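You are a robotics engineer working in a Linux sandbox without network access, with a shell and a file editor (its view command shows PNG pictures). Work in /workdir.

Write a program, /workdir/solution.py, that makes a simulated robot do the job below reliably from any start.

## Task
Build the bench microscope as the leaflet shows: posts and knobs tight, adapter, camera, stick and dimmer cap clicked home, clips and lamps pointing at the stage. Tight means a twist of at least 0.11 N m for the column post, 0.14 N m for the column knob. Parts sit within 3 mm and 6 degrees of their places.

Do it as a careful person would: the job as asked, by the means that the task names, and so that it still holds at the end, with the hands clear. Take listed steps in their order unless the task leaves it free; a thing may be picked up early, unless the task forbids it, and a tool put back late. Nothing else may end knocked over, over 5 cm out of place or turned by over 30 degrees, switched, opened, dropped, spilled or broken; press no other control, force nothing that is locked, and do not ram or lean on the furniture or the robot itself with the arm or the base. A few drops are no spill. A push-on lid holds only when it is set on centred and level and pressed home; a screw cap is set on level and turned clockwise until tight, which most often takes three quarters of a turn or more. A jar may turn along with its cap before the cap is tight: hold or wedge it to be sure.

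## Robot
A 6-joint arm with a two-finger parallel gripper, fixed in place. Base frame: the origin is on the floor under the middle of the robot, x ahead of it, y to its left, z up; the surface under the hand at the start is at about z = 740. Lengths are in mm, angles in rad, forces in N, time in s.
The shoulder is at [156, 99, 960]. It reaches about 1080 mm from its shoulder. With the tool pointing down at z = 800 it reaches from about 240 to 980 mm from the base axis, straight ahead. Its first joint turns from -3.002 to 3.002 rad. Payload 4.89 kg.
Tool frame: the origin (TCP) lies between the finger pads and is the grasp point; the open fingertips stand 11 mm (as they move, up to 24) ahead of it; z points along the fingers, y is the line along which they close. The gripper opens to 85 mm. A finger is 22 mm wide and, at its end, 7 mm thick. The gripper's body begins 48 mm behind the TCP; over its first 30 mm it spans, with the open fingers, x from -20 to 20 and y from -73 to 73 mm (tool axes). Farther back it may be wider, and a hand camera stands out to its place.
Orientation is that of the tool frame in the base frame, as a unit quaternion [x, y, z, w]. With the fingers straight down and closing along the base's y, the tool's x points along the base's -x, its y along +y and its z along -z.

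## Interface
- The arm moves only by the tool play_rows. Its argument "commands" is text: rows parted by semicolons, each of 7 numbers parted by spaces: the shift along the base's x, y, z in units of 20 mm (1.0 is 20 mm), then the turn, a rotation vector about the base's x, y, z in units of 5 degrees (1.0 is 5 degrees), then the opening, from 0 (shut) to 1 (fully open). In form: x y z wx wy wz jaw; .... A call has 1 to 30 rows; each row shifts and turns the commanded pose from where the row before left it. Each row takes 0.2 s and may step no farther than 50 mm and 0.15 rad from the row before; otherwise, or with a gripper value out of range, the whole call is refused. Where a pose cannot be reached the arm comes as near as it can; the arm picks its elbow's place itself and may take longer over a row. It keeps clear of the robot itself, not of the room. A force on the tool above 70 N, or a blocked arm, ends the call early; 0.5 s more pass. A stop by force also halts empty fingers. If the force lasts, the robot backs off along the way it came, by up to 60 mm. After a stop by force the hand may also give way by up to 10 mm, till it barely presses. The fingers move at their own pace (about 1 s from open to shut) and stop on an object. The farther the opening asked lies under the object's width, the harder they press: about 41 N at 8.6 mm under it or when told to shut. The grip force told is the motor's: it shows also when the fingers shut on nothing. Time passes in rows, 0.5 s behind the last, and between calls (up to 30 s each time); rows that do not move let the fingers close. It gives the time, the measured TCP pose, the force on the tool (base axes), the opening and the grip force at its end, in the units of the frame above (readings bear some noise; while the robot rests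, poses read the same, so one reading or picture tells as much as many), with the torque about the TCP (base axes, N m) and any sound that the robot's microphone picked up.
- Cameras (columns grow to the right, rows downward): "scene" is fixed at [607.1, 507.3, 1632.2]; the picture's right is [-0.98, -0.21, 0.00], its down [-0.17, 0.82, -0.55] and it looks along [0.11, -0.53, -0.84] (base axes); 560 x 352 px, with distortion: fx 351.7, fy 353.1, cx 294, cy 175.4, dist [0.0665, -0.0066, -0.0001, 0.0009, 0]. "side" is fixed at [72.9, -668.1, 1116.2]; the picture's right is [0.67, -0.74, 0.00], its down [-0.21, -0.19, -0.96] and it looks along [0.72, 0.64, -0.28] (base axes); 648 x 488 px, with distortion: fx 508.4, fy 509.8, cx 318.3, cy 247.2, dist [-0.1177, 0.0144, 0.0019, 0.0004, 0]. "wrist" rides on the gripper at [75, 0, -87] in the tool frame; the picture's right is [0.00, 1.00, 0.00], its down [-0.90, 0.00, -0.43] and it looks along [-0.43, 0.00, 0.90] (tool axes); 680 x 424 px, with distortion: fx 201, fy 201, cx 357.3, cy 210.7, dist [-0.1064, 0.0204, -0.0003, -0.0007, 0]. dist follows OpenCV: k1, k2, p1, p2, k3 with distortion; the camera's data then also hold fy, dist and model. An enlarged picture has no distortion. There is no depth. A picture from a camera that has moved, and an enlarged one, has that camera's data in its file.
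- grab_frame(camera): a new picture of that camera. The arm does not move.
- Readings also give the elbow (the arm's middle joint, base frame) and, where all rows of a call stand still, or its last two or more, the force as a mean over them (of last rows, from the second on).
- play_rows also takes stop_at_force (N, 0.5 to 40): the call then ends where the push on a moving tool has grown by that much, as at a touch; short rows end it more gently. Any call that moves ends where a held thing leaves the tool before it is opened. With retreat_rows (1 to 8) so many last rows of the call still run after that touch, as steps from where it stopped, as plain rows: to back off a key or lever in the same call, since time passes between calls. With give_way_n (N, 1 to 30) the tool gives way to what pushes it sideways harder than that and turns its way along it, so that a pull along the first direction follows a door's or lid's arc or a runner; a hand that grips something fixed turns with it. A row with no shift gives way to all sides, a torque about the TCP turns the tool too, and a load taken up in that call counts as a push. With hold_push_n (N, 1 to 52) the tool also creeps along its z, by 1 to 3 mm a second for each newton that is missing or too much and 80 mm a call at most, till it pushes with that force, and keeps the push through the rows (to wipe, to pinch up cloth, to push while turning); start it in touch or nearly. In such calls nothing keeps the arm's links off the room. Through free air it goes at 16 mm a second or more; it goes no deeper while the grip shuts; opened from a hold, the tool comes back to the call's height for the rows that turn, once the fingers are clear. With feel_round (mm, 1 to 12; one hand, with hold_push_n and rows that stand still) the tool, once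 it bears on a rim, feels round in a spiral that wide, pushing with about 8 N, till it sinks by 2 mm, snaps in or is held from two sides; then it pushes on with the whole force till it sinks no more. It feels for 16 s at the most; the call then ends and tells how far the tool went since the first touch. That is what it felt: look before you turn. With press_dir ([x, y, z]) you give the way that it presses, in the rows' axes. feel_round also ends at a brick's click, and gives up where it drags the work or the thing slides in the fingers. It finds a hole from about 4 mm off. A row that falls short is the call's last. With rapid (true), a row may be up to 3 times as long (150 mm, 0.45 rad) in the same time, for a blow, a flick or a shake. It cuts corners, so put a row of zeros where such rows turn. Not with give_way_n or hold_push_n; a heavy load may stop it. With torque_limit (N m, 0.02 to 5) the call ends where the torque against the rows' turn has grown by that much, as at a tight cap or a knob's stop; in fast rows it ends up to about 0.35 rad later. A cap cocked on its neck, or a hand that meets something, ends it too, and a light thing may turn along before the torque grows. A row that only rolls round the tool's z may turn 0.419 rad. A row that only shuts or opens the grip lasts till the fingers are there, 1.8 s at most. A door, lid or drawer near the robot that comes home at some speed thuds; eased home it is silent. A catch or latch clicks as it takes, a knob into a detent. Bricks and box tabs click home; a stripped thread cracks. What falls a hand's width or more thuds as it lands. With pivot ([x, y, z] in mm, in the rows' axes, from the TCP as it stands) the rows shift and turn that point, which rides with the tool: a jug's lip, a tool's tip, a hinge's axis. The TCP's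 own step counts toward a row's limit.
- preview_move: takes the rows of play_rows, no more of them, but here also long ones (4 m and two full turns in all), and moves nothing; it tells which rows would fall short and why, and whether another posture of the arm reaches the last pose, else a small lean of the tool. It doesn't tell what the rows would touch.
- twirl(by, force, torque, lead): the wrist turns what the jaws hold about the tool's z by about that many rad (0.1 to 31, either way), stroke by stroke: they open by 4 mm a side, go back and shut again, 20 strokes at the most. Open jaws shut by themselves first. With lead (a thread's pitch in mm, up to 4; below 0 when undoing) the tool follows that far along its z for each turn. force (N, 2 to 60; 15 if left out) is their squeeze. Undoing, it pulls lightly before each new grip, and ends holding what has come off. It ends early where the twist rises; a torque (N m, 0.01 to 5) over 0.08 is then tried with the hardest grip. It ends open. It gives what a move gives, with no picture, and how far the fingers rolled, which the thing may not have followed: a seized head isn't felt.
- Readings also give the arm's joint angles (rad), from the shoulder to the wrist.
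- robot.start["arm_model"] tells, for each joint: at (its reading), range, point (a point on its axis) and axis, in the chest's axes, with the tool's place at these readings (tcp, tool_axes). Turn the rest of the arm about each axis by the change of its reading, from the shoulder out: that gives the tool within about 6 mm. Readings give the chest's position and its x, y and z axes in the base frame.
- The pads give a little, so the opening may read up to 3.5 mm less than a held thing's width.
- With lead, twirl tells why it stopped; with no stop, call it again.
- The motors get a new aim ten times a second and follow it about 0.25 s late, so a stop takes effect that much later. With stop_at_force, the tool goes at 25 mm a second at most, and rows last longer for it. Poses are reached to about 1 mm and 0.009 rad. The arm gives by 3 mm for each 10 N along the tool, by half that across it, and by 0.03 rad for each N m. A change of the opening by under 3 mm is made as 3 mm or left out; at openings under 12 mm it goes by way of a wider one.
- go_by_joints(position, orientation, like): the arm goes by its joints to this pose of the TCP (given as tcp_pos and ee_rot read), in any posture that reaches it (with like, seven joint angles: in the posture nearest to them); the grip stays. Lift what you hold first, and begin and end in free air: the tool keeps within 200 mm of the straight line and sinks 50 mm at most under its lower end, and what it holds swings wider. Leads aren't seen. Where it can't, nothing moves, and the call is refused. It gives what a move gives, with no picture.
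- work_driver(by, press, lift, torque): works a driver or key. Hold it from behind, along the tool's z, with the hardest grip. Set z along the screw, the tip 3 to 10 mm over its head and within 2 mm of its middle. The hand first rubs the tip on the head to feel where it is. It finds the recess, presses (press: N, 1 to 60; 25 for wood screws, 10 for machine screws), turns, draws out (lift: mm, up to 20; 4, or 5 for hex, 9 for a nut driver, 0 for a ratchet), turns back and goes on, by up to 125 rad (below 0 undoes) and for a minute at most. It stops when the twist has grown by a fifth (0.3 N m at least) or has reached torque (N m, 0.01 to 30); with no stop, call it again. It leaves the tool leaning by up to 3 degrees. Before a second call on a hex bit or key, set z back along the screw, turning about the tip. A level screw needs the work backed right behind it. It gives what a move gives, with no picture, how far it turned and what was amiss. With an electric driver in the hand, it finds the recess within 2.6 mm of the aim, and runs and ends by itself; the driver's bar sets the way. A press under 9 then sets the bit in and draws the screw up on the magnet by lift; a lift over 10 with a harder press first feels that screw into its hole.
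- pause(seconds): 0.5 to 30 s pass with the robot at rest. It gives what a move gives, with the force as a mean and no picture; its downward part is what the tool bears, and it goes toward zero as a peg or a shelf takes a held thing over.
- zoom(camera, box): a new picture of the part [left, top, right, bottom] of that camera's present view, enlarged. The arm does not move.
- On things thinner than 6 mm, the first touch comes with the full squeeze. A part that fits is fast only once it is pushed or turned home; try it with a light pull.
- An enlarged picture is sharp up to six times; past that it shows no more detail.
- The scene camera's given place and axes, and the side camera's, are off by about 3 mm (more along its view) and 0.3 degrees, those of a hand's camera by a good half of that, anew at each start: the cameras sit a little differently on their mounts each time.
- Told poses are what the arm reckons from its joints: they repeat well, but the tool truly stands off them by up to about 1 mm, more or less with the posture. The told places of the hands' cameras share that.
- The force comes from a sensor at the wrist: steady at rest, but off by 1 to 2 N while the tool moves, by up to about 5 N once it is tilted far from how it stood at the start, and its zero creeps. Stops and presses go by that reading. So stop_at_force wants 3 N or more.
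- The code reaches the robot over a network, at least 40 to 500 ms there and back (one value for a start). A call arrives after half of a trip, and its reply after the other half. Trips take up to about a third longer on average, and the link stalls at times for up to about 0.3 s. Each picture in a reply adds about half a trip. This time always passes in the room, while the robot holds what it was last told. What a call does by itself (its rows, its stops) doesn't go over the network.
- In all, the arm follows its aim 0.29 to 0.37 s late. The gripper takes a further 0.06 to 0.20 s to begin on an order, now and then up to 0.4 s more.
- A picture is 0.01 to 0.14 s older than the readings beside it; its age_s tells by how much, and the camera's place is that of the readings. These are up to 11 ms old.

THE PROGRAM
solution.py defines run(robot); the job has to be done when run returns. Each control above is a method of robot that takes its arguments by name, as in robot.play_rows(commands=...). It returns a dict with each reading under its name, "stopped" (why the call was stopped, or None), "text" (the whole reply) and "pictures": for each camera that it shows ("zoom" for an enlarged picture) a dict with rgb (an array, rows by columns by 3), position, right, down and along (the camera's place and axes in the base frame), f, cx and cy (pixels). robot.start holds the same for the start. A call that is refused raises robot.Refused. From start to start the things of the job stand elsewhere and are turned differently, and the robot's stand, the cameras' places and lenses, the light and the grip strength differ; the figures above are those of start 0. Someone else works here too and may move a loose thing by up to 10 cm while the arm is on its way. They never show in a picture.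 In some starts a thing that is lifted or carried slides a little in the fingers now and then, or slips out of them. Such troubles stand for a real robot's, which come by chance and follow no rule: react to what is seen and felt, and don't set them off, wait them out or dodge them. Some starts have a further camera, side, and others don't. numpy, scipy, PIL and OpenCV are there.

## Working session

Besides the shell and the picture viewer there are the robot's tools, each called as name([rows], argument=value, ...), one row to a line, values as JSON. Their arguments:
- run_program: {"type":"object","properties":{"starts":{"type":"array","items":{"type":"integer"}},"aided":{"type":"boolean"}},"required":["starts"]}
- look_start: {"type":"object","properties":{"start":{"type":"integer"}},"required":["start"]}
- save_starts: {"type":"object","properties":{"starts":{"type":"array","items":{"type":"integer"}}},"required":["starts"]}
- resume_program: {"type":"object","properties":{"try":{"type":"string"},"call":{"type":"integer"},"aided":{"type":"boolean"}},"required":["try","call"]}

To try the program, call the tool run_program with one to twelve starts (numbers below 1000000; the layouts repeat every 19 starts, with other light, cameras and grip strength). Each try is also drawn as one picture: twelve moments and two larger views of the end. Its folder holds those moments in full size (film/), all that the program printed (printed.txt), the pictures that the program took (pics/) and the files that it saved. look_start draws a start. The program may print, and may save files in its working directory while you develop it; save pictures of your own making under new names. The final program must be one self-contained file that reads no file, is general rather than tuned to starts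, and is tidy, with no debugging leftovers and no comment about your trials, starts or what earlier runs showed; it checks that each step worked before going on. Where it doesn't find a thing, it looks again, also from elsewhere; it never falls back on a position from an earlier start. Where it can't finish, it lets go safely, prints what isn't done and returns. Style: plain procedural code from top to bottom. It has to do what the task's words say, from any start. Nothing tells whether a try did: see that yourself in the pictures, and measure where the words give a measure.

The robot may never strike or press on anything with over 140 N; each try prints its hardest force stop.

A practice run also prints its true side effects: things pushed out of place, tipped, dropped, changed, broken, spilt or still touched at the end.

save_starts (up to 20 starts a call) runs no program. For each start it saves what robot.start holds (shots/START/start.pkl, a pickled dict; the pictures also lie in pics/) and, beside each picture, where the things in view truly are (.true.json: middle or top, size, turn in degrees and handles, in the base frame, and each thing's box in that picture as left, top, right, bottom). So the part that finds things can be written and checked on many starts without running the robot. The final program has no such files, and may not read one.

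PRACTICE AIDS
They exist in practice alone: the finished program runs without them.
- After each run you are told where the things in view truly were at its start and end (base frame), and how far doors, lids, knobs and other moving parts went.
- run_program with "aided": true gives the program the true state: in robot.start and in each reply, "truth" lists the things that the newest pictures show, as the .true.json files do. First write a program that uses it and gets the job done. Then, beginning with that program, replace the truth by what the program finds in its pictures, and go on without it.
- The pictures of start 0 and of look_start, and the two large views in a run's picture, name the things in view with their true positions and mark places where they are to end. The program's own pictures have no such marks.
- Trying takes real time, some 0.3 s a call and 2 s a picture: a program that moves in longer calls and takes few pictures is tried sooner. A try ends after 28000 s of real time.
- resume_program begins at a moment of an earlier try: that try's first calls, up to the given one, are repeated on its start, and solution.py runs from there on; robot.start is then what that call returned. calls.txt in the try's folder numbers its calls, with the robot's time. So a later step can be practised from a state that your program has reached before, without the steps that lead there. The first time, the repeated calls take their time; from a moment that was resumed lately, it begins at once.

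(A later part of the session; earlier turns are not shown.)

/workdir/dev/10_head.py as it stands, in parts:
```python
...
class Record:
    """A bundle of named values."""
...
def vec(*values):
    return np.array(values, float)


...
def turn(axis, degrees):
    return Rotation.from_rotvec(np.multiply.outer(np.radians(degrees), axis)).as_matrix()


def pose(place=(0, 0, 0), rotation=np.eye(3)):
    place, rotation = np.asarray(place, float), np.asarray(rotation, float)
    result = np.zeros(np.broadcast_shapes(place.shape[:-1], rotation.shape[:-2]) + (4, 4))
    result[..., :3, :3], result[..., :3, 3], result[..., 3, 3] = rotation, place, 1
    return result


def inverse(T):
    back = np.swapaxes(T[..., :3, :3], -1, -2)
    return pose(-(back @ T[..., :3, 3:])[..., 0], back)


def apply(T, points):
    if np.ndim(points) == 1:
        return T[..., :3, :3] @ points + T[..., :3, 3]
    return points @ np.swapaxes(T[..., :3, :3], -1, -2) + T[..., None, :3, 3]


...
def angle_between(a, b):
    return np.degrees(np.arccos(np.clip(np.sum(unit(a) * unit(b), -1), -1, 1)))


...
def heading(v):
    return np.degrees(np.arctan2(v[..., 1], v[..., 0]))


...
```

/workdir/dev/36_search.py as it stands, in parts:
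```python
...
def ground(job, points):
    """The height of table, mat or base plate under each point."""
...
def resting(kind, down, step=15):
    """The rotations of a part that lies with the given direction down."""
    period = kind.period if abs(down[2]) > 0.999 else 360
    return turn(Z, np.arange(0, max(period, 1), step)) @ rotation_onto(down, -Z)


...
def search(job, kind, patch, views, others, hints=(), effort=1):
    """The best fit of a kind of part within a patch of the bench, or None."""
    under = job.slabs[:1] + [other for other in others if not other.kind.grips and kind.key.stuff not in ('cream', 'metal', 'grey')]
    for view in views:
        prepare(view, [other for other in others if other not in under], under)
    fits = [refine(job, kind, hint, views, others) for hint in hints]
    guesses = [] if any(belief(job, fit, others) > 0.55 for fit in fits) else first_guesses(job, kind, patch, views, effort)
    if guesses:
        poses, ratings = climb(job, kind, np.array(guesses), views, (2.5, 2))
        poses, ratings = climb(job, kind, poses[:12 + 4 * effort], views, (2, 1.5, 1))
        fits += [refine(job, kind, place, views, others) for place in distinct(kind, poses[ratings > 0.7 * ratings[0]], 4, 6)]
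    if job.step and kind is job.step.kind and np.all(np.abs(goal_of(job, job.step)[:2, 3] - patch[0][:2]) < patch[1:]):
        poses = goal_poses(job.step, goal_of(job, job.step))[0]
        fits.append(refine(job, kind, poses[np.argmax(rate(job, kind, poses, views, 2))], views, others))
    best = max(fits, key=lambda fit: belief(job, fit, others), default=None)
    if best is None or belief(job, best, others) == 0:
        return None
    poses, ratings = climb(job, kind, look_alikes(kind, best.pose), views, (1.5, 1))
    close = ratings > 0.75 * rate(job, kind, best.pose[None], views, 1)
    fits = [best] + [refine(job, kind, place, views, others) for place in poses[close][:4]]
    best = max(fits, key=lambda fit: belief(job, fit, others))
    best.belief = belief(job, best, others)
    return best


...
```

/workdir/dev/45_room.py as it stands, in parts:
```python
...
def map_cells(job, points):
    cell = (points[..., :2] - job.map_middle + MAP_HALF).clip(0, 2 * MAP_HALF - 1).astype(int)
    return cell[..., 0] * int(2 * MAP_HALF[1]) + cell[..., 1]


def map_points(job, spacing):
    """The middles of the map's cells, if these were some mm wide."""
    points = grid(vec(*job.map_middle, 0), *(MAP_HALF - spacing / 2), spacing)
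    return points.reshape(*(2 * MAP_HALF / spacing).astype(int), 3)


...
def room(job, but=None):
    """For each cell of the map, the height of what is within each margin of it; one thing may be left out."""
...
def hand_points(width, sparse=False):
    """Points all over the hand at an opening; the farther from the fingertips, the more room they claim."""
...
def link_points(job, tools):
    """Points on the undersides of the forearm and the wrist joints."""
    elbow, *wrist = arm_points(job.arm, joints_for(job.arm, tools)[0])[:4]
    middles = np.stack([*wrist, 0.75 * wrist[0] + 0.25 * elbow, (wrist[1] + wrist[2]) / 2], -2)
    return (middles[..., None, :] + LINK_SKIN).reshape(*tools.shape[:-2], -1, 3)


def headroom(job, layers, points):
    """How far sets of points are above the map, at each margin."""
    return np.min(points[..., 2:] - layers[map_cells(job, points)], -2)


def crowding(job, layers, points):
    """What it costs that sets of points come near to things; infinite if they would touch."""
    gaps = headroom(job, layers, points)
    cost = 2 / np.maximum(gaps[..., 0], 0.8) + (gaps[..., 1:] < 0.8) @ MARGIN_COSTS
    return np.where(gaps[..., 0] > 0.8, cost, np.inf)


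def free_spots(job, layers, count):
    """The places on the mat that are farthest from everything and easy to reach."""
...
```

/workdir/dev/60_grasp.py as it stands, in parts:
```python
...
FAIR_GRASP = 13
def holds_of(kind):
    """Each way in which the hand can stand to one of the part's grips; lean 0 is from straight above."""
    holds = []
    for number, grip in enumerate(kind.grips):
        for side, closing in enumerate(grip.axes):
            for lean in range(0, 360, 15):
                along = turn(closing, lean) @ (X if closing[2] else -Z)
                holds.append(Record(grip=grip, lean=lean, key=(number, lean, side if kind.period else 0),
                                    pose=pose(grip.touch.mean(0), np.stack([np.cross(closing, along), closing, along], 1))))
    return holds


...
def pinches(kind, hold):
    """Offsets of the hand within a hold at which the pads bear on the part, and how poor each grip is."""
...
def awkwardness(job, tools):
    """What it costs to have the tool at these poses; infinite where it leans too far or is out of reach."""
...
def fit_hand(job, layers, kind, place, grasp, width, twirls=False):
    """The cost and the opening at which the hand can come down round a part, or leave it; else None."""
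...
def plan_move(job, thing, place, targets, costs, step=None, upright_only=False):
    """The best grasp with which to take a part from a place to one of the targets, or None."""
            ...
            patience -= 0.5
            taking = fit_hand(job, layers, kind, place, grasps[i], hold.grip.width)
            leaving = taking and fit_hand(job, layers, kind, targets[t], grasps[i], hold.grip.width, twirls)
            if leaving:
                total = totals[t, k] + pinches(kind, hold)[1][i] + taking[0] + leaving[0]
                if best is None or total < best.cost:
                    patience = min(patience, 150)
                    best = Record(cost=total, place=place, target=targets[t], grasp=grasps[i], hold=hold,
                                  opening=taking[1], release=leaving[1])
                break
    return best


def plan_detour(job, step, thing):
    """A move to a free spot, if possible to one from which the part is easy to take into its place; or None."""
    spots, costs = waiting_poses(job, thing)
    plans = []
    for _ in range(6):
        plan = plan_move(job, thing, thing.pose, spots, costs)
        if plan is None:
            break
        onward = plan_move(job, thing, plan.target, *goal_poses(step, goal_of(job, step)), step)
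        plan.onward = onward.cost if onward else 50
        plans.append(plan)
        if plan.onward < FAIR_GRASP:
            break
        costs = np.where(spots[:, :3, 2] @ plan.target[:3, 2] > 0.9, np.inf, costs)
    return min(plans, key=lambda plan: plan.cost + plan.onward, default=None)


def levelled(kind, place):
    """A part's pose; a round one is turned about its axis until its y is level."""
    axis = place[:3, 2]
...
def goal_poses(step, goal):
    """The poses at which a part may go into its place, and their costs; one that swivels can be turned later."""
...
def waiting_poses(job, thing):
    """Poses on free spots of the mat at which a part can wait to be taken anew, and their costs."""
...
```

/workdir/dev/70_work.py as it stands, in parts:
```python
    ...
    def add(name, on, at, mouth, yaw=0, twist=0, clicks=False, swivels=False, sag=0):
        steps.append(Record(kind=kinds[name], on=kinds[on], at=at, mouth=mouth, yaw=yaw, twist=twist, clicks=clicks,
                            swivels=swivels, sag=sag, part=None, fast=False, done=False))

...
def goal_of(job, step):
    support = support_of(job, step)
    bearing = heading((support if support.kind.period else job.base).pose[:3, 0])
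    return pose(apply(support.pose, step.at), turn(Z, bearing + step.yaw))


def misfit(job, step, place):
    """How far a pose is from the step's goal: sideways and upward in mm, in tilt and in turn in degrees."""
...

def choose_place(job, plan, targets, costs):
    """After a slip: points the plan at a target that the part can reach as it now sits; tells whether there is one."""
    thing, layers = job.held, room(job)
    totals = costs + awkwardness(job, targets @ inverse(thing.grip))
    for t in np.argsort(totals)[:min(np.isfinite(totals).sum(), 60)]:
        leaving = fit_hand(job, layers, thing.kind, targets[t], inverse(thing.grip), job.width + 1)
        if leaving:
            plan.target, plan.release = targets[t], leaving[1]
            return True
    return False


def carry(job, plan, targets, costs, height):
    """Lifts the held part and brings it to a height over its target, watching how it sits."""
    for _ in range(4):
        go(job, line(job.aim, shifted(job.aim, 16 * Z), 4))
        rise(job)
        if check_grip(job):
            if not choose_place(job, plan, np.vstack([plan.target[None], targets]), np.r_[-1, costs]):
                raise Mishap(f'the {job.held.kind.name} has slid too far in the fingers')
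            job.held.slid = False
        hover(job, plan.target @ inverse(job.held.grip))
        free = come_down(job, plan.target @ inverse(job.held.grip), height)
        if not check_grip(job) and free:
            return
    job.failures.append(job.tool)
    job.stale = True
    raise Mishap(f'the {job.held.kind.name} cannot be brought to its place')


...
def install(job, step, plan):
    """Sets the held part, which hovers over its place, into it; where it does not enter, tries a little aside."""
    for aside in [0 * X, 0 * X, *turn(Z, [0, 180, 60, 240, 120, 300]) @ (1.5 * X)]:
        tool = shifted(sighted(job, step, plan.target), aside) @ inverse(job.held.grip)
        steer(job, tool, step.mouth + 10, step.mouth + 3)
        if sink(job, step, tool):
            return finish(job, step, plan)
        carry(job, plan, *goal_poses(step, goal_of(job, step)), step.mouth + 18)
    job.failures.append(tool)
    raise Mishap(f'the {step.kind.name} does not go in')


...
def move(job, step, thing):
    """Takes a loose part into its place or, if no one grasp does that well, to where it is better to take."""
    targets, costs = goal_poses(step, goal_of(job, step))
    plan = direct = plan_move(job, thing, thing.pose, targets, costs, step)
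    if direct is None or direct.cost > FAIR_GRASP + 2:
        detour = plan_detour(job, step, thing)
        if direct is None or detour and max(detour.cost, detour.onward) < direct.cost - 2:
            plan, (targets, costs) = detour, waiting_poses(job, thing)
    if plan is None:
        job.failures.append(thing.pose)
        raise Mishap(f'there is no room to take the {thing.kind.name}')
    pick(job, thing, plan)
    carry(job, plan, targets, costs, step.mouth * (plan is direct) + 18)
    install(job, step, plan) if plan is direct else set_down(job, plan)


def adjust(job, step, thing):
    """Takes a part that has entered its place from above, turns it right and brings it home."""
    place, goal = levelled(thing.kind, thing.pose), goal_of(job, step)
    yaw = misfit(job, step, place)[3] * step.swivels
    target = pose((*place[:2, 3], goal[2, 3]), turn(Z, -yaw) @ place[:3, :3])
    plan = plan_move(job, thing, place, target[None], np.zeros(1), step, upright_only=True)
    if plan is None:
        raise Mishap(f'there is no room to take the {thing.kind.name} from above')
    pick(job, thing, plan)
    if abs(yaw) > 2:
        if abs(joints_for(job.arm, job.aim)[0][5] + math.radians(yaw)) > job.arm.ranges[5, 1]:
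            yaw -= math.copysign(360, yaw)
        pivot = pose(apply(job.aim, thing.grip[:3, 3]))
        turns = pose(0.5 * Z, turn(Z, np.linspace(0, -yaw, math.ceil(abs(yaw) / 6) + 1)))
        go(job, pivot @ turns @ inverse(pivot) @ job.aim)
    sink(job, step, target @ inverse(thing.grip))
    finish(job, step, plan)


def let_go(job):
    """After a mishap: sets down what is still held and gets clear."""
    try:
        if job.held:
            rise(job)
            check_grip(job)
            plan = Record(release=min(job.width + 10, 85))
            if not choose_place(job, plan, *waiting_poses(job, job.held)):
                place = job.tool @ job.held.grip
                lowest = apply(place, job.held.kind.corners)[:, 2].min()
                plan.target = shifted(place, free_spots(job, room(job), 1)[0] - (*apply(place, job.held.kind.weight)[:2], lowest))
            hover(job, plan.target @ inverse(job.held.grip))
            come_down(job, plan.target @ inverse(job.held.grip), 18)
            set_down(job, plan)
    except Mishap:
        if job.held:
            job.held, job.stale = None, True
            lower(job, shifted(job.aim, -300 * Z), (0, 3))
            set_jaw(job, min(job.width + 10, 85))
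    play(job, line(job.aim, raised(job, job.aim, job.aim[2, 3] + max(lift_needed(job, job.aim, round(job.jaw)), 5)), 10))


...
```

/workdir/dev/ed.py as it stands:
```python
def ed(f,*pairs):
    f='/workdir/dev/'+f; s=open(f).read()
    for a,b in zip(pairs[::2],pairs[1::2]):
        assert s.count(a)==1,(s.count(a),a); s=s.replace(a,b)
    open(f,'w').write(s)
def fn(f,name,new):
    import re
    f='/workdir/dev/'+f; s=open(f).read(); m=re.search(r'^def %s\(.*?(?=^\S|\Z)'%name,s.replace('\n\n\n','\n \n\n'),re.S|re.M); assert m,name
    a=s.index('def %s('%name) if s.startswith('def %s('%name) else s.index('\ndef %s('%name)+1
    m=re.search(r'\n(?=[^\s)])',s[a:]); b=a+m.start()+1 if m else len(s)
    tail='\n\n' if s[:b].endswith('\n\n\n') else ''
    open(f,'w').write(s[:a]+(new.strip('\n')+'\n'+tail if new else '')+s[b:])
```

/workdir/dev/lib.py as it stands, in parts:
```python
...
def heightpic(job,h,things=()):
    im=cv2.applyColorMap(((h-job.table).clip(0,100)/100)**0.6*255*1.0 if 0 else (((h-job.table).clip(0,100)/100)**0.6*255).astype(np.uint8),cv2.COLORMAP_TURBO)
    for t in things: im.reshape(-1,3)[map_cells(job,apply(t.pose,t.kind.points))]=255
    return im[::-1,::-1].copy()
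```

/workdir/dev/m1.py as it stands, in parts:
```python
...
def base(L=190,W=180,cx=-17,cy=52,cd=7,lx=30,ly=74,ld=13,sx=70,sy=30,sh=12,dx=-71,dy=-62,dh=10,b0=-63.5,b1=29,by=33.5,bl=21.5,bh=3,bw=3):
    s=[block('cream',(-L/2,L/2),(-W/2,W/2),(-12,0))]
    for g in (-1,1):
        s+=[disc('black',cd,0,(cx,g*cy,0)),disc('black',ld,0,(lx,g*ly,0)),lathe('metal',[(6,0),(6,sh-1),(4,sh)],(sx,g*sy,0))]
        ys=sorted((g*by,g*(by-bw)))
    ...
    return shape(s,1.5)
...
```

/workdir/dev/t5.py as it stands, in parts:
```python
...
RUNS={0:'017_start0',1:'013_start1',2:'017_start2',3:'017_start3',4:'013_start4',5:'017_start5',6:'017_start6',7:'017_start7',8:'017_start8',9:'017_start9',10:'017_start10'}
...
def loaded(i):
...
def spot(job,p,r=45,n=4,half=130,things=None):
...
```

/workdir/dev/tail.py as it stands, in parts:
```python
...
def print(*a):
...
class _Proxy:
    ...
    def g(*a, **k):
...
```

View /tmp/a.png

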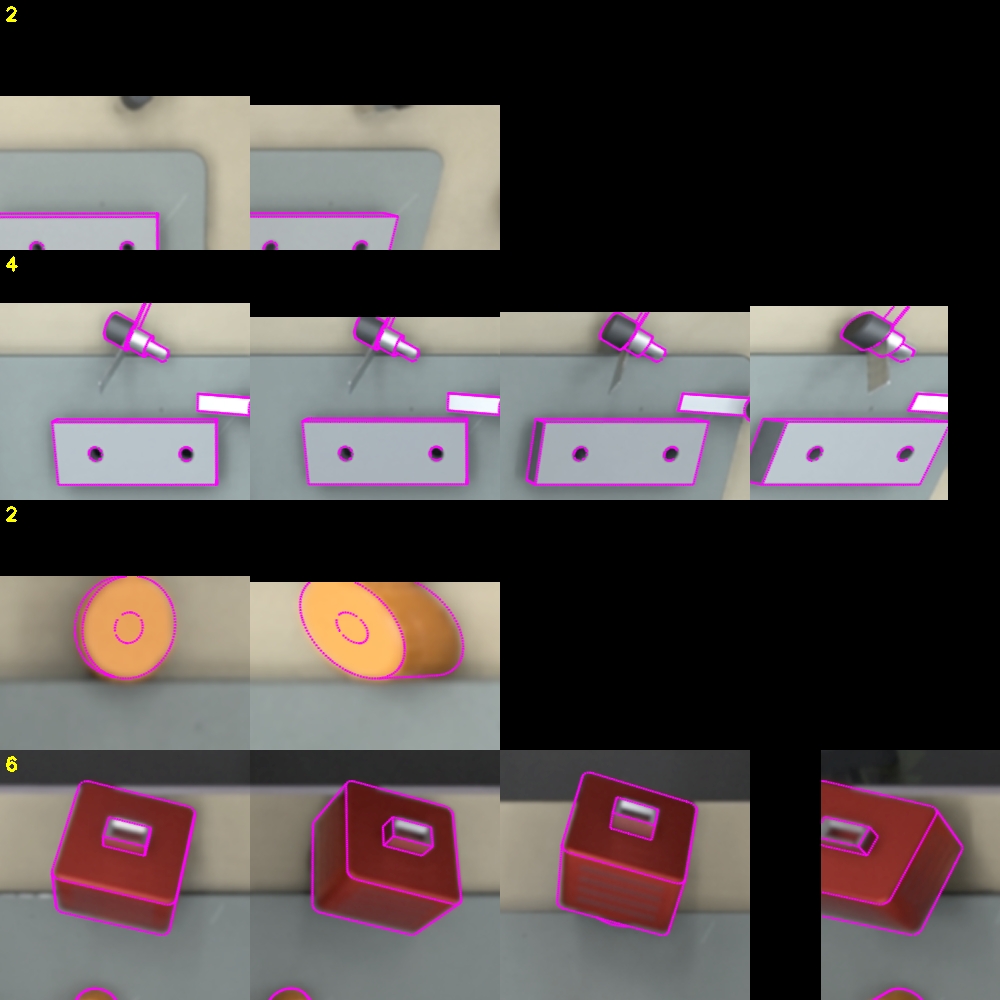

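```bash
cd /workdir/dev; export OMP_NUM_THREADS=1 OPENBLAS_NUM_THREADS=1
cat > t4.py <<'E'
from t5 import *
def rel(job,T): return '(%.0f %.0f %.0f t%.0f y%.0f)' % (*(T[:3,3]-job.base.pose[:3,3]), angle_between(T[:3, 2], Z), heading(T[:3, 0]))
def desc(job,r): return r and 'c%.1f w%d l%d o%d/%d t%.0f/%.0f'%(r.cost, r.hold.grip.width, r.hold.lean, r.opening, r.release, angle_between((r.place @ r.grasp)[:3, 2], -Z), angle_between((r.target @ r.grasp)[:3, 2], -Z))
V='-v' in sys.argv; C='-c' in sys.argv
def simulate(i,last=19):
    job=loaded(i); job.views=None
    if i not in RUNS:
        job.things=[job.base]+[g for g in job.gt if g.kind.grips and g.kind.name!='camera']+[t for t in job.things[1:] if not t.kind.grips or t.kind.name=='camera']; job.floor=ground(job,map_points(job,1)).astype(np.float32)
    t00=time.time(); out=[]; job.plans=[]
    for step in job.steps[:last]:
        job.step=step
        used=[s.part for s in job.steps if s.done]; c=[t for t in job.things if t.kind is step.kind and t not in used]
        if not c: out.append('no '+step.kind.name); continue
        thing=max(c,key=lambda t:getattr(t,'belief',0)); t0=time.time(); s=step.kind.name+' '+rel(job,thing.pose); odd=False; goal=goal_of(job,step)
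        for k in range(4):
            plan=direct=plan_move(job,thing,thing.pose,*goal_poses(step,goal),step)
            if direct is None or direct.cost>FAIR_GRASP+2:
                odd=True; detour=plan_detour(job,step,thing); s+=' | [direct %s]'%(direct and '%.1f'%direct.cost)
                if direct is None or detour and max(detour.cost,detour.onward)<direct.cost-2: plan=detour
            if plan is None: s+=' NONE'; break
            thing.pose=plan.target; job.plans.append((step,plan))
            if plan is direct:
                s+=' | '+desc(job,plan); odd|=plan.cost>13 or step.kind.name=='stage clip'
                if abs(misfit(job,step,plan.target)[3])>3 or (plan.hold.lean and (step.twist or step.clicks)):
                    yaw=misfit(job,step,plan.target)[3]*step.swivels
                    p2=plan_move(job,thing,plan.target,pose(plan.target[:3,3],turn(Z,-yaw)@plan.target[:3,:3])[None],np.zeros(1),step,True); s+=' | adjust %.0f '%yaw+str(desc(job,p2)); odd|=p2 is None
                break
            s+=' park '+desc(job,plan)+rel(job,plan.target)
        thing.pose=goal; step.part=thing; step.done=True
        if V or odd: out.append(s+' %.0fs'%(time.time()-t0))
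    print('L%d %.0fs'%(i,time.time()-t00),*out,sep='\n   ',flush=True); return job
if __name__=='__main__':
    for i in map(int,[a for a in sys.argv[1:] if a[0]!='-']): simulate(i,4 if C else 19)
E
(timeout 560 python t4.py 0 1 2 3 4 5 6 7 8 9 > /tmp/o1 2>&1 &  timeout 560 python t4.py 10 11 12 13 14 15 16 17 18 > /tmp/o2 2>&1; wait); cat /tmp/o1 /tmp/o2
```

```text
L0 15s
   stage clip (-153 212 -11 t90 y80) | c8.9 w13 l330 o23/23 t60/30 0s
   stage clip (-75 301 -10 t94 y100) | [direct None] park c8.5 w0 l105 o11/11 t18/19(-35 -234 -12 t90 y-86) | c12.9 w13 l330 o23/23 t60/30 | adjust 135 c3.0 w13 l0 o23/23 t0/0 2s
   side lamp (120 -365 -16 t92 y-82) | [direct None] NONE 0s
   zoom lens (181 -340 -12 t83 y-22) | [direct None] park c7.2 w32 l255 o42/42 t27/22(-22 -206 -2 t83 y111) | c4.1 w42 l45 o52/52 t38/45 2s
L1 27s
   stage clip (-136 336 -9 t111 y-41) | [direct None] park c15.7 w0 l135 o7/11 t33/49(-80 -222 -12 t90 y-41) | [direct None] park c6.9 w0 l90 o11/11 t4/4(-106 -228 -12 t90 y49) | c14.1 w13 l330 o23/23 t60/30 | adjust 45 c2.8 w13 l0 o23/23 t0/0 7s
   stage clip (-86 200 -9 t96 y107) | [direct None] park c6.9 w0 l90 o11/11 t7/4(-71 -234 -12 t90 y-86) | [direct None] park c6.9 w0 l90 o11/11 t4/4(-106 -228 -12 t90 y49) | c11.4 w13 l330 o23/23 t60/30 8s
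L2 10s
   stage clip (-154 177 -25 t28 y-136) | c2.8 w13 l15 o23/23 t13/15 0s
   stage clip (-125 280 -15 t79 y-143) | c10.9 w13 l60 o23/23 t23/60 0s
L3 13s
   stage clip (-136 355 -26 t16 y-73) | c2.9 w13 l15 o23/23 t1/15 0s
   stage clip (-131 255 -8 t100 y161) | [direct None] park c7.5 w0 l75 o11/11 t12/11(-12 -218 -12 t90 y-41) | c12.6 w13 l330 o23/23 t60/30 | adjust 135 c2.9 w13 l0 o23/23 t0/0 2s
L4 22s
   stage clip (-128 276 -7 t114 y71) | [direct None] park c12.7 w13 l240 o23/23 t7/30(-56 -230 -12 t90 y-139) | c8.9 w13 l330 o23/23 t60/30 1s
   stage clip (-61 311 -12 t89 y127) | [direct None] park c7.4 w0 l90 o11/11 t6/4(-27 -242 -12 t90 y-86) | [direct None] park c6.9 w0 l90 o11/11 t4/4(-62 -236 -12 t90 y49) | c10.9 w13 l330 o23/23 t61/30 9s
L5 13s
   stage clip (-83 360 -26 t15 y-58) | c3.2 w13 l15 o23/23 t1/15 1s
   stage clip (-153 231 -11 t91 y78) | c13.5 w13 l330 o23/23 t61/30 | adjust 105 c3.3 w13 l0 o23/23 t0/0 0s
L6 51s
   stage clip (-34 366 -19 t90 y-90) | [direct None] park c7.0 w0 l270 o11/11 t18/4(-54 -188 -12 t90 y-131) | [direct None] park c6.5 w0 l90 o11/11 t4/4(-51 -174 -12 t90 y-86) | [direct None] park c6.4 w0 l90 o11/11 t4/4(-51 -174 -12 t90 y-86) | [direct None] park c6.4 w0 l90 o11/11 t4/4(-51 -174 -12 t90 y-86) 17s
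   stage clip (-18 269 -10 t93 y-131) | [direct None] park c6.7 w0 l270 o11/11 t3/4(-54 -188 -12 t90 y-131) | [direct None] park c6.5 w0 l90 o11/11 t4/4(-51 -174 -12 t90 y-86) | [direct None] park c6.4 w0 l90 o11/11 t4/4(-51 -174 -12 t90 y-86) | [direct None] park c6.4 w0 l90 o11/11 t4/4(-51 -174 -12 t90 y-86) 17s
   camera (-149 -130 -13 t50 y-163) | [direct None] park c6.2 w50 l90 o60/60 t40/0(-70 -153 7 t90 y-90) | c4.4 w50 l60 o60/60 t30/60 | adjust 0 c1.1 w50 l0 o60/60 t0/0 6s
L7 40s
   stage clip (-144 271 -11 t91 y66) | [direct None] park c9.7 w10 l90 o20/20 t3/4(-23 -174 -12 t90 y-86) | [direct None] park c6.6 w0 l90 o11/11 t4/4(-32 -162 -12 t90 y-41) | [direct None] park c6.2 w0 l90 o11/11 t4/4(-32 -162 -12 t90 y-41) | [direct None] park c6.2 w0 l90 o11/11 t4/4(-32 -162 -12 t90 y-41) 14s
   stage clip (7 306 -11 t91 y-154) | [direct None] park c6.3 w0 l270 o11/11 t4/4(-26 -188 -12 t90 y-131) | [direct None] park c6.4 w0 l90 o11/11 t4/4(-32 -162 -12 t90 y-41) | [direct None] park c6.2 w0 l90 o11/11 t4/4(-32 -162 -12 t90 y-41) | [direct None] park c6.2 w0 l90 o11/11 t4/4(-32 -162 -12 t90 y-41) 16s
L8 26s
   stage clip (-91 238 -17 t10 y56) | c3.3 w13 l0 o23/23 t10/0 1s
   stage clip (-138 335 -11 t107 y-34) | [direct None] park c10.6 w0 l240 o11/11 t18/34(34 -176 -12 t90 y-131) | [direct None] park c6.4 w0 l90 o11/11 t4/4(37 -162 -12 t90 y-86) | [direct None] park c6.3 w0 l90 o11/11 t4/4(37 -162 -12 t90 y-86) | [direct None] park c6.3 w0 l90 o11/11 t4/4(37 -162 -12 t90 y-86) 14s
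L9 17s
   stage clip (-75 282 -12 t88 y119) | c8.6 w13 l330 o23/23 t58/30 0s
   stage clip (-143 345 -25 t16 y-48) | c3.1 w13 l0 o23/23 t16/0 1s
   column knob (-6 361 -17 t72 y104) | [direct None] park c5.8 w28 l75 o38/38 t3/3(51 166 -8 t72 y-0) | c7.7 w28 l60 o38/38 t12/60 | adjust 0 c4.3 w28 l0 o38/38 t0/0 4s
L10 35s
   stage clip (-157 240 -25 t28 y118) | c4.5 w13 l45 o23/23 t20/45 1s
   stage clip (-75 311 -6 t103 y127) | [direct None] park c8.9 w0 l270 o11/11 t13/4(-47 -238 -12 t90 y-86) | [direct None] park c6.3 w0 l90 o11/11 t4/4(-47 -238 -12 t90 y-86) | [direct None] park c6.3 w0 l90 o11/11 t4/4(-47 -238 -12 t90 y-86) | [direct None] park c6.3 w0 l90 o11/11 t4/4(-47 -238 -12 t90 y-86) 18s
   side lamp (150 -339 -7 t99 y-130) | [direct None] park c11.7 w18 l240 o28/28 t25/33(-91 -265 -9 t90 y-45) | c11.9 w18 l60 o28/54 t30/60 | adjust -75 c3.5 w16 l0 o26/26 t0/0 3s
L11 18s
   stage clip (-86 345 -14 t101 y27) | [direct None] park c7.9 w0 l90 o11/11 t13/4(-88 -214 -12 t90 y-139) | c12.2 w13 l330 o23/23 t60/30 4s
   stage clip (-72 216 -8 t99 y169) | [direct None] park c9.9 w6 l270 o16/16 t9/4(-94 -220 -12 t90 y49) | c13.6 w13 l330 o23/23 t61/30 3s
L12 15s
   stage clip (-95 310 -13 t0 y0) | c2.7 w13 l0 o23/23 t0/0 1s
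   stage clip (-97 209 -10 t94 y144) | [direct None] park c11.2 w6 l285 o16/16 t22/16(-48 -198 -12 t90 y-41) | c12.0 w13 l330 o23/23 t60/30 2s
L13 13s
   stage clip (-68 367 5 t179 y-62) | [direct None] park c13.7 w6 l150 o16/16 t31/61(-6 -253 -12 t90 y-176) | c13.6 w13 l330 o23/23 t61/30 1s
   stage clip (-158 306 -26 t27 y122) | c3.0 w13 l345 o23/23 t12/15 0s
   column knob (-27 401 -3 t180 y174) | [direct None] park c9.8 w28 l240 o38/38 t60/30(12 -212 -4 t90 y106) | c9.2 w28 l330 o38/38 t60/30 | adjust 0 c2.8 w28 l0 o38/38 t0/0 2s
L14 14s
   stage clip (-135 272 -10 t93 y153) | [direct None] park c7.4 w0 l270 o11/11 t9/4(-75 -238 -12 t90 y-86) | c9.1 w13 l330 o23/23 t60/30 3s
   stage clip (-42 291 -11 t91 y-85) | [direct None] park c9.3 w0 l90 o11/11 t2/4(-75 -238 -12 t90 y-86) | c11.5 w13 l330 o23/23 t61/30 2s
L15 13s
   stage clip (-152 284 -12 t89 y100) | [direct None] park c6.8 w0 l90 o11/11 t6/4(-43 -238 -12 t90 y-86) | c9.3 w13 l330 o23/23 t60/30 1s
   stage clip (-115 159 -12 t89 y-103) | c8.9 w13 l60 o23/23 t31/60 0s
   zoom lens (189 -57 -6 t90 y-89) | [direct None] park c5.0 w32 l270 o42/42 t0/7(42 -178 -2 t83 y45) | c4.5 w42 l60 o52/52 t23/60 2s
L16 15s
   stage clip (-116 356 -25 t16 y-93) | c3.1 w13 l15 o23/23 t1/15 0s
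   stage clip (-140 302 -15 t99 y-32) | [direct None] park c7.8 w0 l270 o11/11 t45/4(-30 -273 -12 t90 y-176) | c12.4 w13 l330 o23/23 t61/30 4s
L17 28s
   stage clip (-96 310 -14 t3 y1) | c2.8 w13 l0 o23/23 t3/0 1s
   stage clip (-49 281 -8 t102 y-89) | [direct None] park c9.5 w10 l90 o20/20 t13/4(70 -244 -12 t90 y-131) | [direct None] park c6.4 w0 l90 o11/11 t4/4(73 -230 -12 t90 y-86) | [direct None] park c6.3 w0 l90 o11/11 t4/4(73 -230 -12 t90 y-86) | [direct None] park c6.3 w0 l90 o11/11 t4/4(73 -230 -12 t90 y-86) 15s
   column knob (88 392 -3 t178 y-177) | [direct None] park c9.5 w20 l150 o30/30 t32/60(104 166 -4 t90 y-90) | c8.2 w28 l60 o38/38 t30/60 | adjust 0 c2.5 w28 l0 o38/38 t0/0 1s
L18 44s
   stage clip (-87 372 -21 t83 y-65) | [direct None] park c7.5 w0 l90 o11/11 t20/4(46 -176 -12 t90 y-131) | [direct None] park c6.7 w0 l90 o11/11 t4/4(49 -162 -12 t90 y-86) | [direct None] park c6.3 w0 l90 o11/11 t4/4(49 -162 -12 t90 y-86) | [direct None] park c6.3 w0 l90 o11/11 t4/4(49 -162 -12 t90 y-86) 17s
   stage clip (-126 274 -10 t95 y163) | [direct None] park c6.7 w0 l270 o11/11 t8/4(49 -162 -12 t90 y-86) | [direct None] park c6.3 w0 l90 o11/11 t4/4(49 -162 -12 t90 y-86) | [direct None] park c6.3 w0 l90 o11/11 t4/4(49 -162 -12 t90 y-86) | [direct None] park c6.3 w0 l90 o11/11 t4/4(49 -162 -12 t90 y-86) 16s
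```

```bash
cd /workdir/dev; export OMP_NUM_THREADS=1 OPENBLAS_NUM_THREADS=1
cat > e.py <<'E'
from ed import *
fn('60_grasp.py','plan_move','''def crowding_table(job, layers, kind, places, costs, grasps, width, spent):
    """What it costs, at each of a part's places, to have the hand at each of some grasps that differ by shifts.

    spent is what each grasp has cost so far; places that cannot compete are left at infinity.
    """
    table, hand = np.full((len(places), len(grasps)), np.inf), hand_points(round(width + 6), True)
    for k in np.argsort(costs)[:70]:
        if costs[k] + spent.min() >= np.min(table + spent) + 1:
            break
        points, origins = hand @ (places[k] @ grasps[0])[:3, :3].T, apply(places[k], grasps[:, :3, 3])
        lowest = points[np.argsort(points[:, 2])[:12]]
        live = np.flatnonzero(np.isfinite(spent) & (headroom(job, layers, origins[:, None] + lowest)[:, 0] > 0.8))
        live = live[np.argsort(spent[live])[:150]]
        if len(live) and headroom(job, layers, link_points(job, places[k] @ grasps[live[0]]))[-1] > 0:
            table[k, live] = costs[k] + crowding(job, layers, origins[live, None] + points)
    return table


def plan_move(job, thing, places, targets, step=None, upright_only=False):
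    """The best grasp with which to take a part from one of some places to one of some targets, or None."""
    kind, layers = thing.kind, room(job, thing)
    holds = [hold for hold in holds_of(kind) if hold.lean == 0 or not upright_only]
    frames, costs = np.array([hold.pose for hold in holds]), np.full((2, 1, len(holds)), np.inf).tolist()
    usable = np.arange(len(holds))
    for end in sorted((0, 1), key=lambda end: len((places, targets)[end].poses)):
        choice, costs[end] = (places, targets)[end], np.full((len((places, targets)[end].poses), len(holds)), np.inf)
        costs[end][:, usable] = choice.costs[:, None] + awkwardness(job, choice.poses[:, None] @ frames[usable])
        usable = np.flatnonzero(np.isfinite(costs[end]).any(0))
    screws = bool(step and step.twist)
    costs[0] += [3 * (screws and hold.lean != 0) for hold in holds]
    bounds, best, tried = costs[0].min(0) + costs[1].min(0), None, set()
    for k in np.argsort(bounds):
        hold, limit = holds[k], best.cost if best else np.inf
        if bounds[k] + 2 >= limit or len(tried) > (60 if best else 400):
            break
        offsets, pinching = pinches(kind, hold)
        grasps, twirls = hold.pose @ pose(offsets), screws and hold.lean == 0
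        spent, tables = np.where(twirls & (np.abs(offsets[:, 0]) > 0.1), np.inf, pinching), []
        for choice, cost in zip((places, targets), costs):
            if np.any(spent + (bounds[k] if not tables else cost[:, k].min()) < limit):
                tried.add(k)
                tables.append(crowding_table(job, layers, kind, choice.poses, cost[:, k], grasps, hold.grip.width, spent))
                spent = spent + tables[-1].min(0)
        for _ in range(12 * (len(tables) == 2)):
            totals = pinching + tables[0].min(0) + tables[1].min(0)
            i = np.argmin(totals)
            if totals[i] >= limit:
                break
            a, b = tables[0][:, i].argmin(), tables[1][:, i].argmin()
            taking = fit_hand(job, layers, kind, places.poses[a], grasps[i], hold.grip.width)
            leaving = taking and fit_hand(job, layers, kind, targets.poses[b], grasps[i], hold.grip.width, twirls)
            if not leaving:
                tables[bool(taking)][b if taking else a, i] = np.inf
                continue
            total = pinching[i] + costs[0][a, k] + costs[1][b, k] + taking[0] + leaving[0]
            if total < limit:
                best = Record(cost=total, place=places.poses[a], target=targets.poses[b], grasp=grasps[i], hold=hold,
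                              opening=taking[1], release=leaving[1])
            break
    return best
''')
fn('60_grasp.py','plan_detour','''def plan_detour(job, step, thing):
    """A move to a free spot, if possible to one from which the part is easy to take into its place; or None."""
    spots, plans = waiting_poses(job, thing), []
    for _ in range(8):
        onward = plan_move(job, thing, spots, goal_poses(job, step), step)
        if onward is None:
            break
        plan = plan_move(job, thing, choice_of(levelled(thing.kind, thing.pose)), spun(thing.kind, choice_of(onward.place)))
        if plan:
            plan.onward = onward.cost
            plans.append(plan)
            if plan.cost < max(FAIR_GRASP, onward.cost):
                break
        alike = (spots.poses[:, :3, 2] @ onward.place[:3, 2] > 0.9) & (spots.poses[:, 2, :3] @ onward.place[2, :3] > 0.9)
        spots.costs = np.where(alike, np.inf, spots.costs)
    if not plans:
        plans = [plan_move(job, thing, choice_of(levelled(thing.kind, thing.pose)), spun(thing.kind, waiting_poses(job, thing, 2)))]
    return min(plans, key=lambda plan: plan and plan.cost + plan.onward)
''')
ed('60_grasp.py','opening=taking[1], release=leaving[1])','opening=taking[1], release=leaving[1], onward=50)')
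fn('60_grasp.py','goal_poses','''def choice_of(poses, costs=0.0):
    """Poses to choose from, each at a cost."""
    poses = np.reshape(poses, (-1, 4, 4))
    return Record(poses=poses, costs=np.zeros(len(poses)) + costs)


def spun(kind, choice):
    """A choice of poses, widened by every turn of a round part about its axis."""
    spins = pose(rotation=turn(Z, np.arange(0, 360, 360 if kind.period else 15)))
    return choice_of(choice.poses[:, None] @ spins, np.repeat(choice.costs, len(spins)))


def goal_poses(job, step):
    """The poses at which a part may go into its place; one that swivels can be turned later."""
    kind = step.kind
    yaws = np.arange(0, 360, 15 if step.swivels else kind.period or 15)
    poses = goal_of(job, step) @ pose(rotation=turn(Z, yaws))
    if kind.reversible:
        poses, yaws = np.vstack([poses, poses @ pose(2 * kind.middle, turn(X, 180))]), np.tile(yaws, 2)
    return choice_of(poses, 3.0 * step.swivels * (yaws > 0))
''')
fn('60_grasp.py','waiting_poses','''def waiting_poses(job, thing, count=7):
    """Poses on free spots at which a part can wait to be taken anew."""
    kind = thing.kind
    downs = [down for down in kind.rests if abs(down[2]) < 0.5][:2]
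    if np.ptp(kind.corners[kind.corners[:, 2] < 0.1, :2], axis=0).min() > 0.32 * kind.weight[2]:
        downs.append(-Z)
    rotations = np.array([levelled(kind, pose(rotation=rotation))[:3, :3] for down in downs for rotation in resting(kind, down, 20)])
    places = -(rotations @ kind.middle) * (1, 1, 0) - np.outer((kind.corners @ rotations[:, 2].T).min(0), Z)
    spots = free_spots(job, room(job, thing), count, kind.radius)
    return choice_of(pose(spots[:, None, :3] + places, rotations), (spots[:, 3:] + angle_between(rotations[:, :, 2], Z) / 60).ravel())
''')
fn('45_room.py','free_spots','''def free_spots(job, layers, count, radius):
    """Places on mat or base plate that are far from everything and easy to reach: rows of x, y, z and a cost."""
    points = map_points(job, 4)
    points[..., 2] = ground(job, points)
    level = (np.abs(layers[map_cells(job, points), 1] - points[..., 2]) < 1) & (points[..., 2] > job.table)
    spare = 4 * cv2.distanceTransform(level.astype(np.uint8), cv2.DIST_L2, 3) - radius
    costs = 8 / np.maximum(spare + 6, 1) + np.maximum(-spare, 0) + np.abs(np.linalg.norm(points[..., :2], axis=-1) - 660) / 600
    costs[~level] = np.inf
    spots = []
    while len(spots) < count and (not spots or costs.min() < spots[0][3] + 2):
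        spots.append(np.r_[points.reshape(-1, 3)[costs.argmin()], costs.min()])
        costs[np.linalg.norm(points - spots[-1][:3], axis=-1) < 45] = np.inf
    return np.array(spots) - (0, 0, 0, spots[0][3])
''')
ed('60_grasp.py','for lean in range(0, 360, 15):','for lean in np.arange(0, 360, 7.5 if kind.radius < 30 and kind.period else 15):')
ed('36_search.py',"poses = goal_poses(job.step, goal_of(job, job.step))[0]","poses = goal_poses(job, job.step).poses")
ed('70_work.py','def choose_place(job, plan, targets, costs):','def choose_place(job, plan, targets):',
'totals = costs + awkwardness(job, targets @ inverse(thing.grip))','totals = targets.costs + awkwardness(job, targets.poses @ inverse(thing.grip))',
'thing.kind, targets[t], inverse','thing.kind, targets.poses[t], inverse','= targets[t], leaving[1]','= targets.poses[t], leaving[1]',
'def carry(job, plan, targets, costs, height):','def carry(job, plan, targets, height):',
'if not choose_place(job, plan, np.vstack([plan.target[None], targets]), np.r_[-1, costs]):','if not choose_place(job, plan, choice_of([plan.target, *targets.poses], np.r_[-1, targets.costs])):',
'carry(job, plan, *goal_poses(step, goal_of(job, step)), step.mouth + 18)','carry(job, plan, goal_poses(job, step), step.mouth + 18)',
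'''    targets, costs = goal_poses(step, goal_of(job, step))
    plan = direct = plan_move(job, thing, thing.pose, targets, costs, step)''','''    targets = goal_poses(job, step)
    plan = direct = plan_move(job, thing, choice_of(levelled(thing.kind, thing.pose)), targets, step)''',
'plan, (targets, costs) = detour, waiting_poses(job, thing)','plan, targets = detour, spun(thing.kind, waiting_poses(job, thing, 2))',
'carry(job, plan, targets, costs, step.mouth','carry(job, plan, targets, step.mouth',
'plan_move(job, thing, place, target[None], np.zeros(1), step, upright_only=True)','plan_move(job, thing, choice_of(place), choice_of(target), step, upright_only=True)',
'choose_place(job, plan, *waiting_poses(job, job.held))','choose_place(job, plan, spun(job.held.kind, waiting_poses(job, job.held, 2)))',
'free_spots(job, room(job), 1)[0] -','free_spots(job, room(job), 1, job.held.kind.radius)[0, :3] -')
ed('t4.py','plan_move(job,thing,thing.pose,*goal_poses(step,goal),step)','plan_move(job,thing,choice_of(levelled(thing.kind,thing.pose)),goal_poses(job,step),step)',
'plan_move(job,thing,plan.target,pose(plan.target[:3,3],turn(Z,-yaw)@plan.target[:3,:3])[None],np.zeros(1),step,True)','plan_move(job,thing,choice_of(plan.target),choice_of(pose(plan.target[:3,3],turn(Z,-yaw)@plan.target[:3,:3])),step,True)',
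"odd|=plan.cost>13 or step.kind.name=='stage clip'","odd|=plan.cost>13")
E
python e.py; (timeout 560 python t4.py 0 1 2 3 4 5 6 7 8 9 > /tmp/o1 2>&1 &  timeout 560 python t4.py 10 11 12 13 14 15 16 17 18 > /tmp/o2 2>&1; wait); cat /tmp/o1 /tmp/o2 | sed 's/stage clip/clip/; s/\[direct None\] //g'
```

```text
L0 51s
   clip (-75 301 -10 t94 y100) | park c4.8 w0 l82 o11/11 t6/3(-71 -145 -12 t90 y44) | c10.6 w13 l322 o23/23 t53/38 3s
   side lamp (120 -365 -16 t92 y-82) | NONE 11s
   zoom lens (181 -340 -12 t83 y-22) | park c7.1 w32 l240 o42/42 t40/40(-5 -258 -2 t83 y18) | c3.9 w42 l45 o52/52 t38/45 2s
L1 47s
   clip (-136 336 -9 t111 y-41) | park c15.0 w0 l135 o7/11 t33/49(-26 -196 -12 t90 y-76) | park c4.7 w0 l82 o11/11 t3/3(-54 -200 -12 t90 y4) | c12.3 w13 l322 o23/23 t53/38 | adjust 45 c2.8 w13 l0 o23/23 t0/0 10s
   clip (-86 200 -9 t96 y107) | park c4.2 w0 l90 o11/11 t7/4(101 51 -12 t90 y44) | c10.0 w13 l330 o23/23 t60/30 1s
L2 33s
L3 43s
   clip (-131 255 -8 t100 y161) | park c4.5 w0 l277 o11/11 t10/3(-26 -226 -12 t90 y24) | c10.7 w13 l322 o23/23 t53/38 2s
L4 42s
   clip (-128 276 -7 t114 y71) | park c9.8 w13 l240 o23/23 t7/30(-43 -225 -12 t90 y-144) | c9.2 w13 l330 o23/23 t60/30 1s
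   clip (-61 311 -12 t89 y127) | park c4.6 w0 l277 o11/11 t2/3(-67 -245 -12 t90 y44) | c10.6 w13 l322 o23/23 t53/38 1s
L5 39s
L6 31s
   clip (-34 366 -19 t90 y-90) | park c4.3 w0 l270 o11/11 t18/4(-90 -166 -12 t90 y24) | c12.1 w13 l322 o23/23 t53/38 | adjust 75 c3.2 w13 l0 o23/23 t0/0 3s
   clip (-18 269 -10 t93 y-131) | park c4.0 w0 l277 o11/11 t7/3(-91 -173 -12 t90 y44) | c11.0 w13 l322 o23/23 t53/38 1s
   camera (-149 -130 -13 t50 y-163) | park c3.2 w50 l285 o60/60 t25/15(-46 -169 7 t90 y-80) | c3.8 w50 l330 o60/60 t60/30 | adjust 0 c1.1 w50 l0 o60/60 t0/0 1s
L7 38s
   clip (-144 271 -11 t91 y66) | park c7.2 w10 l90 o20/20 t3/4(-66 -246 -12 t90 y24) | c12.3 w13 l322 o23/23 t53/38 | adjust 75 c2.8 w13 l0 o23/23 t0/0 5s
   clip (7 306 -11 t91 y-154) | park c3.6 w0 l270 o11/11 t4/4(-67 -253 -12 t90 y44) | c10.6 w13 l322 o23/23 t53/38 1s
L8 40s
   clip (-138 335 -11 t107 y-34) | park c9.0 w0 l240 o11/11 t18/34(1 -179 -12 t90 y84) | park c3.6 w0 l277 o11/11 t3/3(-15 -159 -12 t90 y144) | c11.0 w13 l322 o23/23 t53/38 8s
L9 47s
   column knob (-6 361 -17 t72 y104) | park c3.6 w28 l285 o38/38 t3/3(27 166 -8 t72 y180) | c7.2 w28 l330 o38/38 t42/30 | adjust 0 c4.3 w28 l0 o38/38 t0/0 12s
L10 46s
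   clip (-75 311 -6 t103 y127) | park c6.1 w0 l270 o11/11 t13/4(-26 228 -12 t90 y64) | c11.7 w13 l322 o23/23 t53/38 | adjust 105 c3.3 w13 l0 o23/23 t0/0 2s
   side lamp (150 -339 -7 t99 y-130) | park c8.6 w18 l240 o28/28 t25/33(9 267 -9 t90 y160) | c11.7 w18 l60 o28/54 t30/60 | adjust -105 c3.6 w16 l0 o26/26 t0/0 2s
L11 52s
   clip (-86 345 -14 t101 y27) | park c5.9 w0 l97 o11/11 t18/12(125 63 -12 t90 y-144) | c9.1 w13 l330 o23/23 t60/30 2s
   clip (-72 216 -8 t99 y169) | park c6.8 w6 l270 o16/16 t9/4(-60 -207 -12 t90 y-16) | c10.8 w13 l322 o23/23 t53/38 3s
L12 45s
   clip (-97 209 -10 t94 y144) | park c8.0 w6 l277 o16/16 t16/8(-111 -259 -12 t90 y84) | c9.6 w13 l330 o23/23 t60/30 2s
L13 63s
   clip (-68 367 5 t179 y-62) | park c10.7 w6 l150 o16/16 t31/60(18 -250 -12 t90 y-156) | c13.9 w13 l52 o23/23 t39/53 | adjust 105 c3.3 w13 l0 o23/23 t0/0 6s
   column knob (-27 401 -3 t180 y174) | park c8.1 w28 l240 o38/38 t60/30(17 -206 -4 t90 y-130) | c9.7 w28 l330 o38/38 t60/30 | adjust 0 c2.5 w28 l0 o38/38 t0/0 21s
L14 46s
   clip (-135 272 -10 t93 y153) | park c4.7 w0 l270 o11/11 t9/4(-77 -229 -12 t90 y-96) | c9.1 w13 l330 o23/23 t60/30 1s
   clip (-42 291 -11 t91 y-85) | park c6.6 w10 l90 o20/20 t2/4(-89 -221 -12 t90 y-56) | c11.0 w13 l322 o23/23 t53/38 4s
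L15 38s
   clip (-152 284 -12 t89 y100) | park c4.0 w0 l82 o11/11 t2/3(-65 -225 -12 t90 y-96) | c9.1 w13 l330 o23/23 t60/30 1s
   zoom lens (189 -57 -6 t90 y-89) | park c2.3 w32 l270 o42/42 t0/7(-94 -215 -2 t83 y140) | c4.1 w42 l330 o52/52 t53/30 3s
L16 40s
   clip (-140 302 -15 t99 y-32) | park c4.6 w0 l97 o11/11 t37/12(-47 -257 -12 t90 y44) | c9.3 w13 l330 o23/23 t60/30 4s
L17 59s
   clip (-49 281 -8 t102 y-89) | park c7.6 w6 l82 o16/16 t20/8(-70 -270 -12 t90 y24) | c9.6 w13 l330 o23/23 t60/30 1s
   column knob (88 392 -3 t178 y-177) | park c8.1 w28 l240 o38/38 t59/30(74 174 -4 t90 y-90) | c8.5 w28 l330 o38/38 t60/30 | adjust 0 c2.5 w28 l0 o38/38 t0/0 25s
L18 49s
   clip (-87 372 -21 t83 y-65) | [direct 15.4] park c4.4 w0 l97 o11/11 t13/12(-30 260 -12 t90 y4) | c9.1 w13 l330 o23/23 t60/30 1s
   clip (-126 274 -10 t95 y163) | park c4.0 w0 l82 o11/11 t5/3(-30 260 -12 t90 y4) | c9.4 w13 l330 o23/23 t60/30 2s
```

```bash
cd /workdir/dev; export OMP_NUM_THREADS=1 OPENBLAS_NUM_THREADS=1
cat > e.py <<'E'
from t5 import *
j=loaded(0); a=spot(j,vec(150,-360,-15),110,n=3,half=200)
h=room(j)[:,0].reshape(j.floor.shape); im=heightpic(j,h)
cv2.imwrite('/tmp/a.png',np.vstack([a,cv2.resize(im,(1200,813))]))
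E
python e.py
```

```text
(no output)
```

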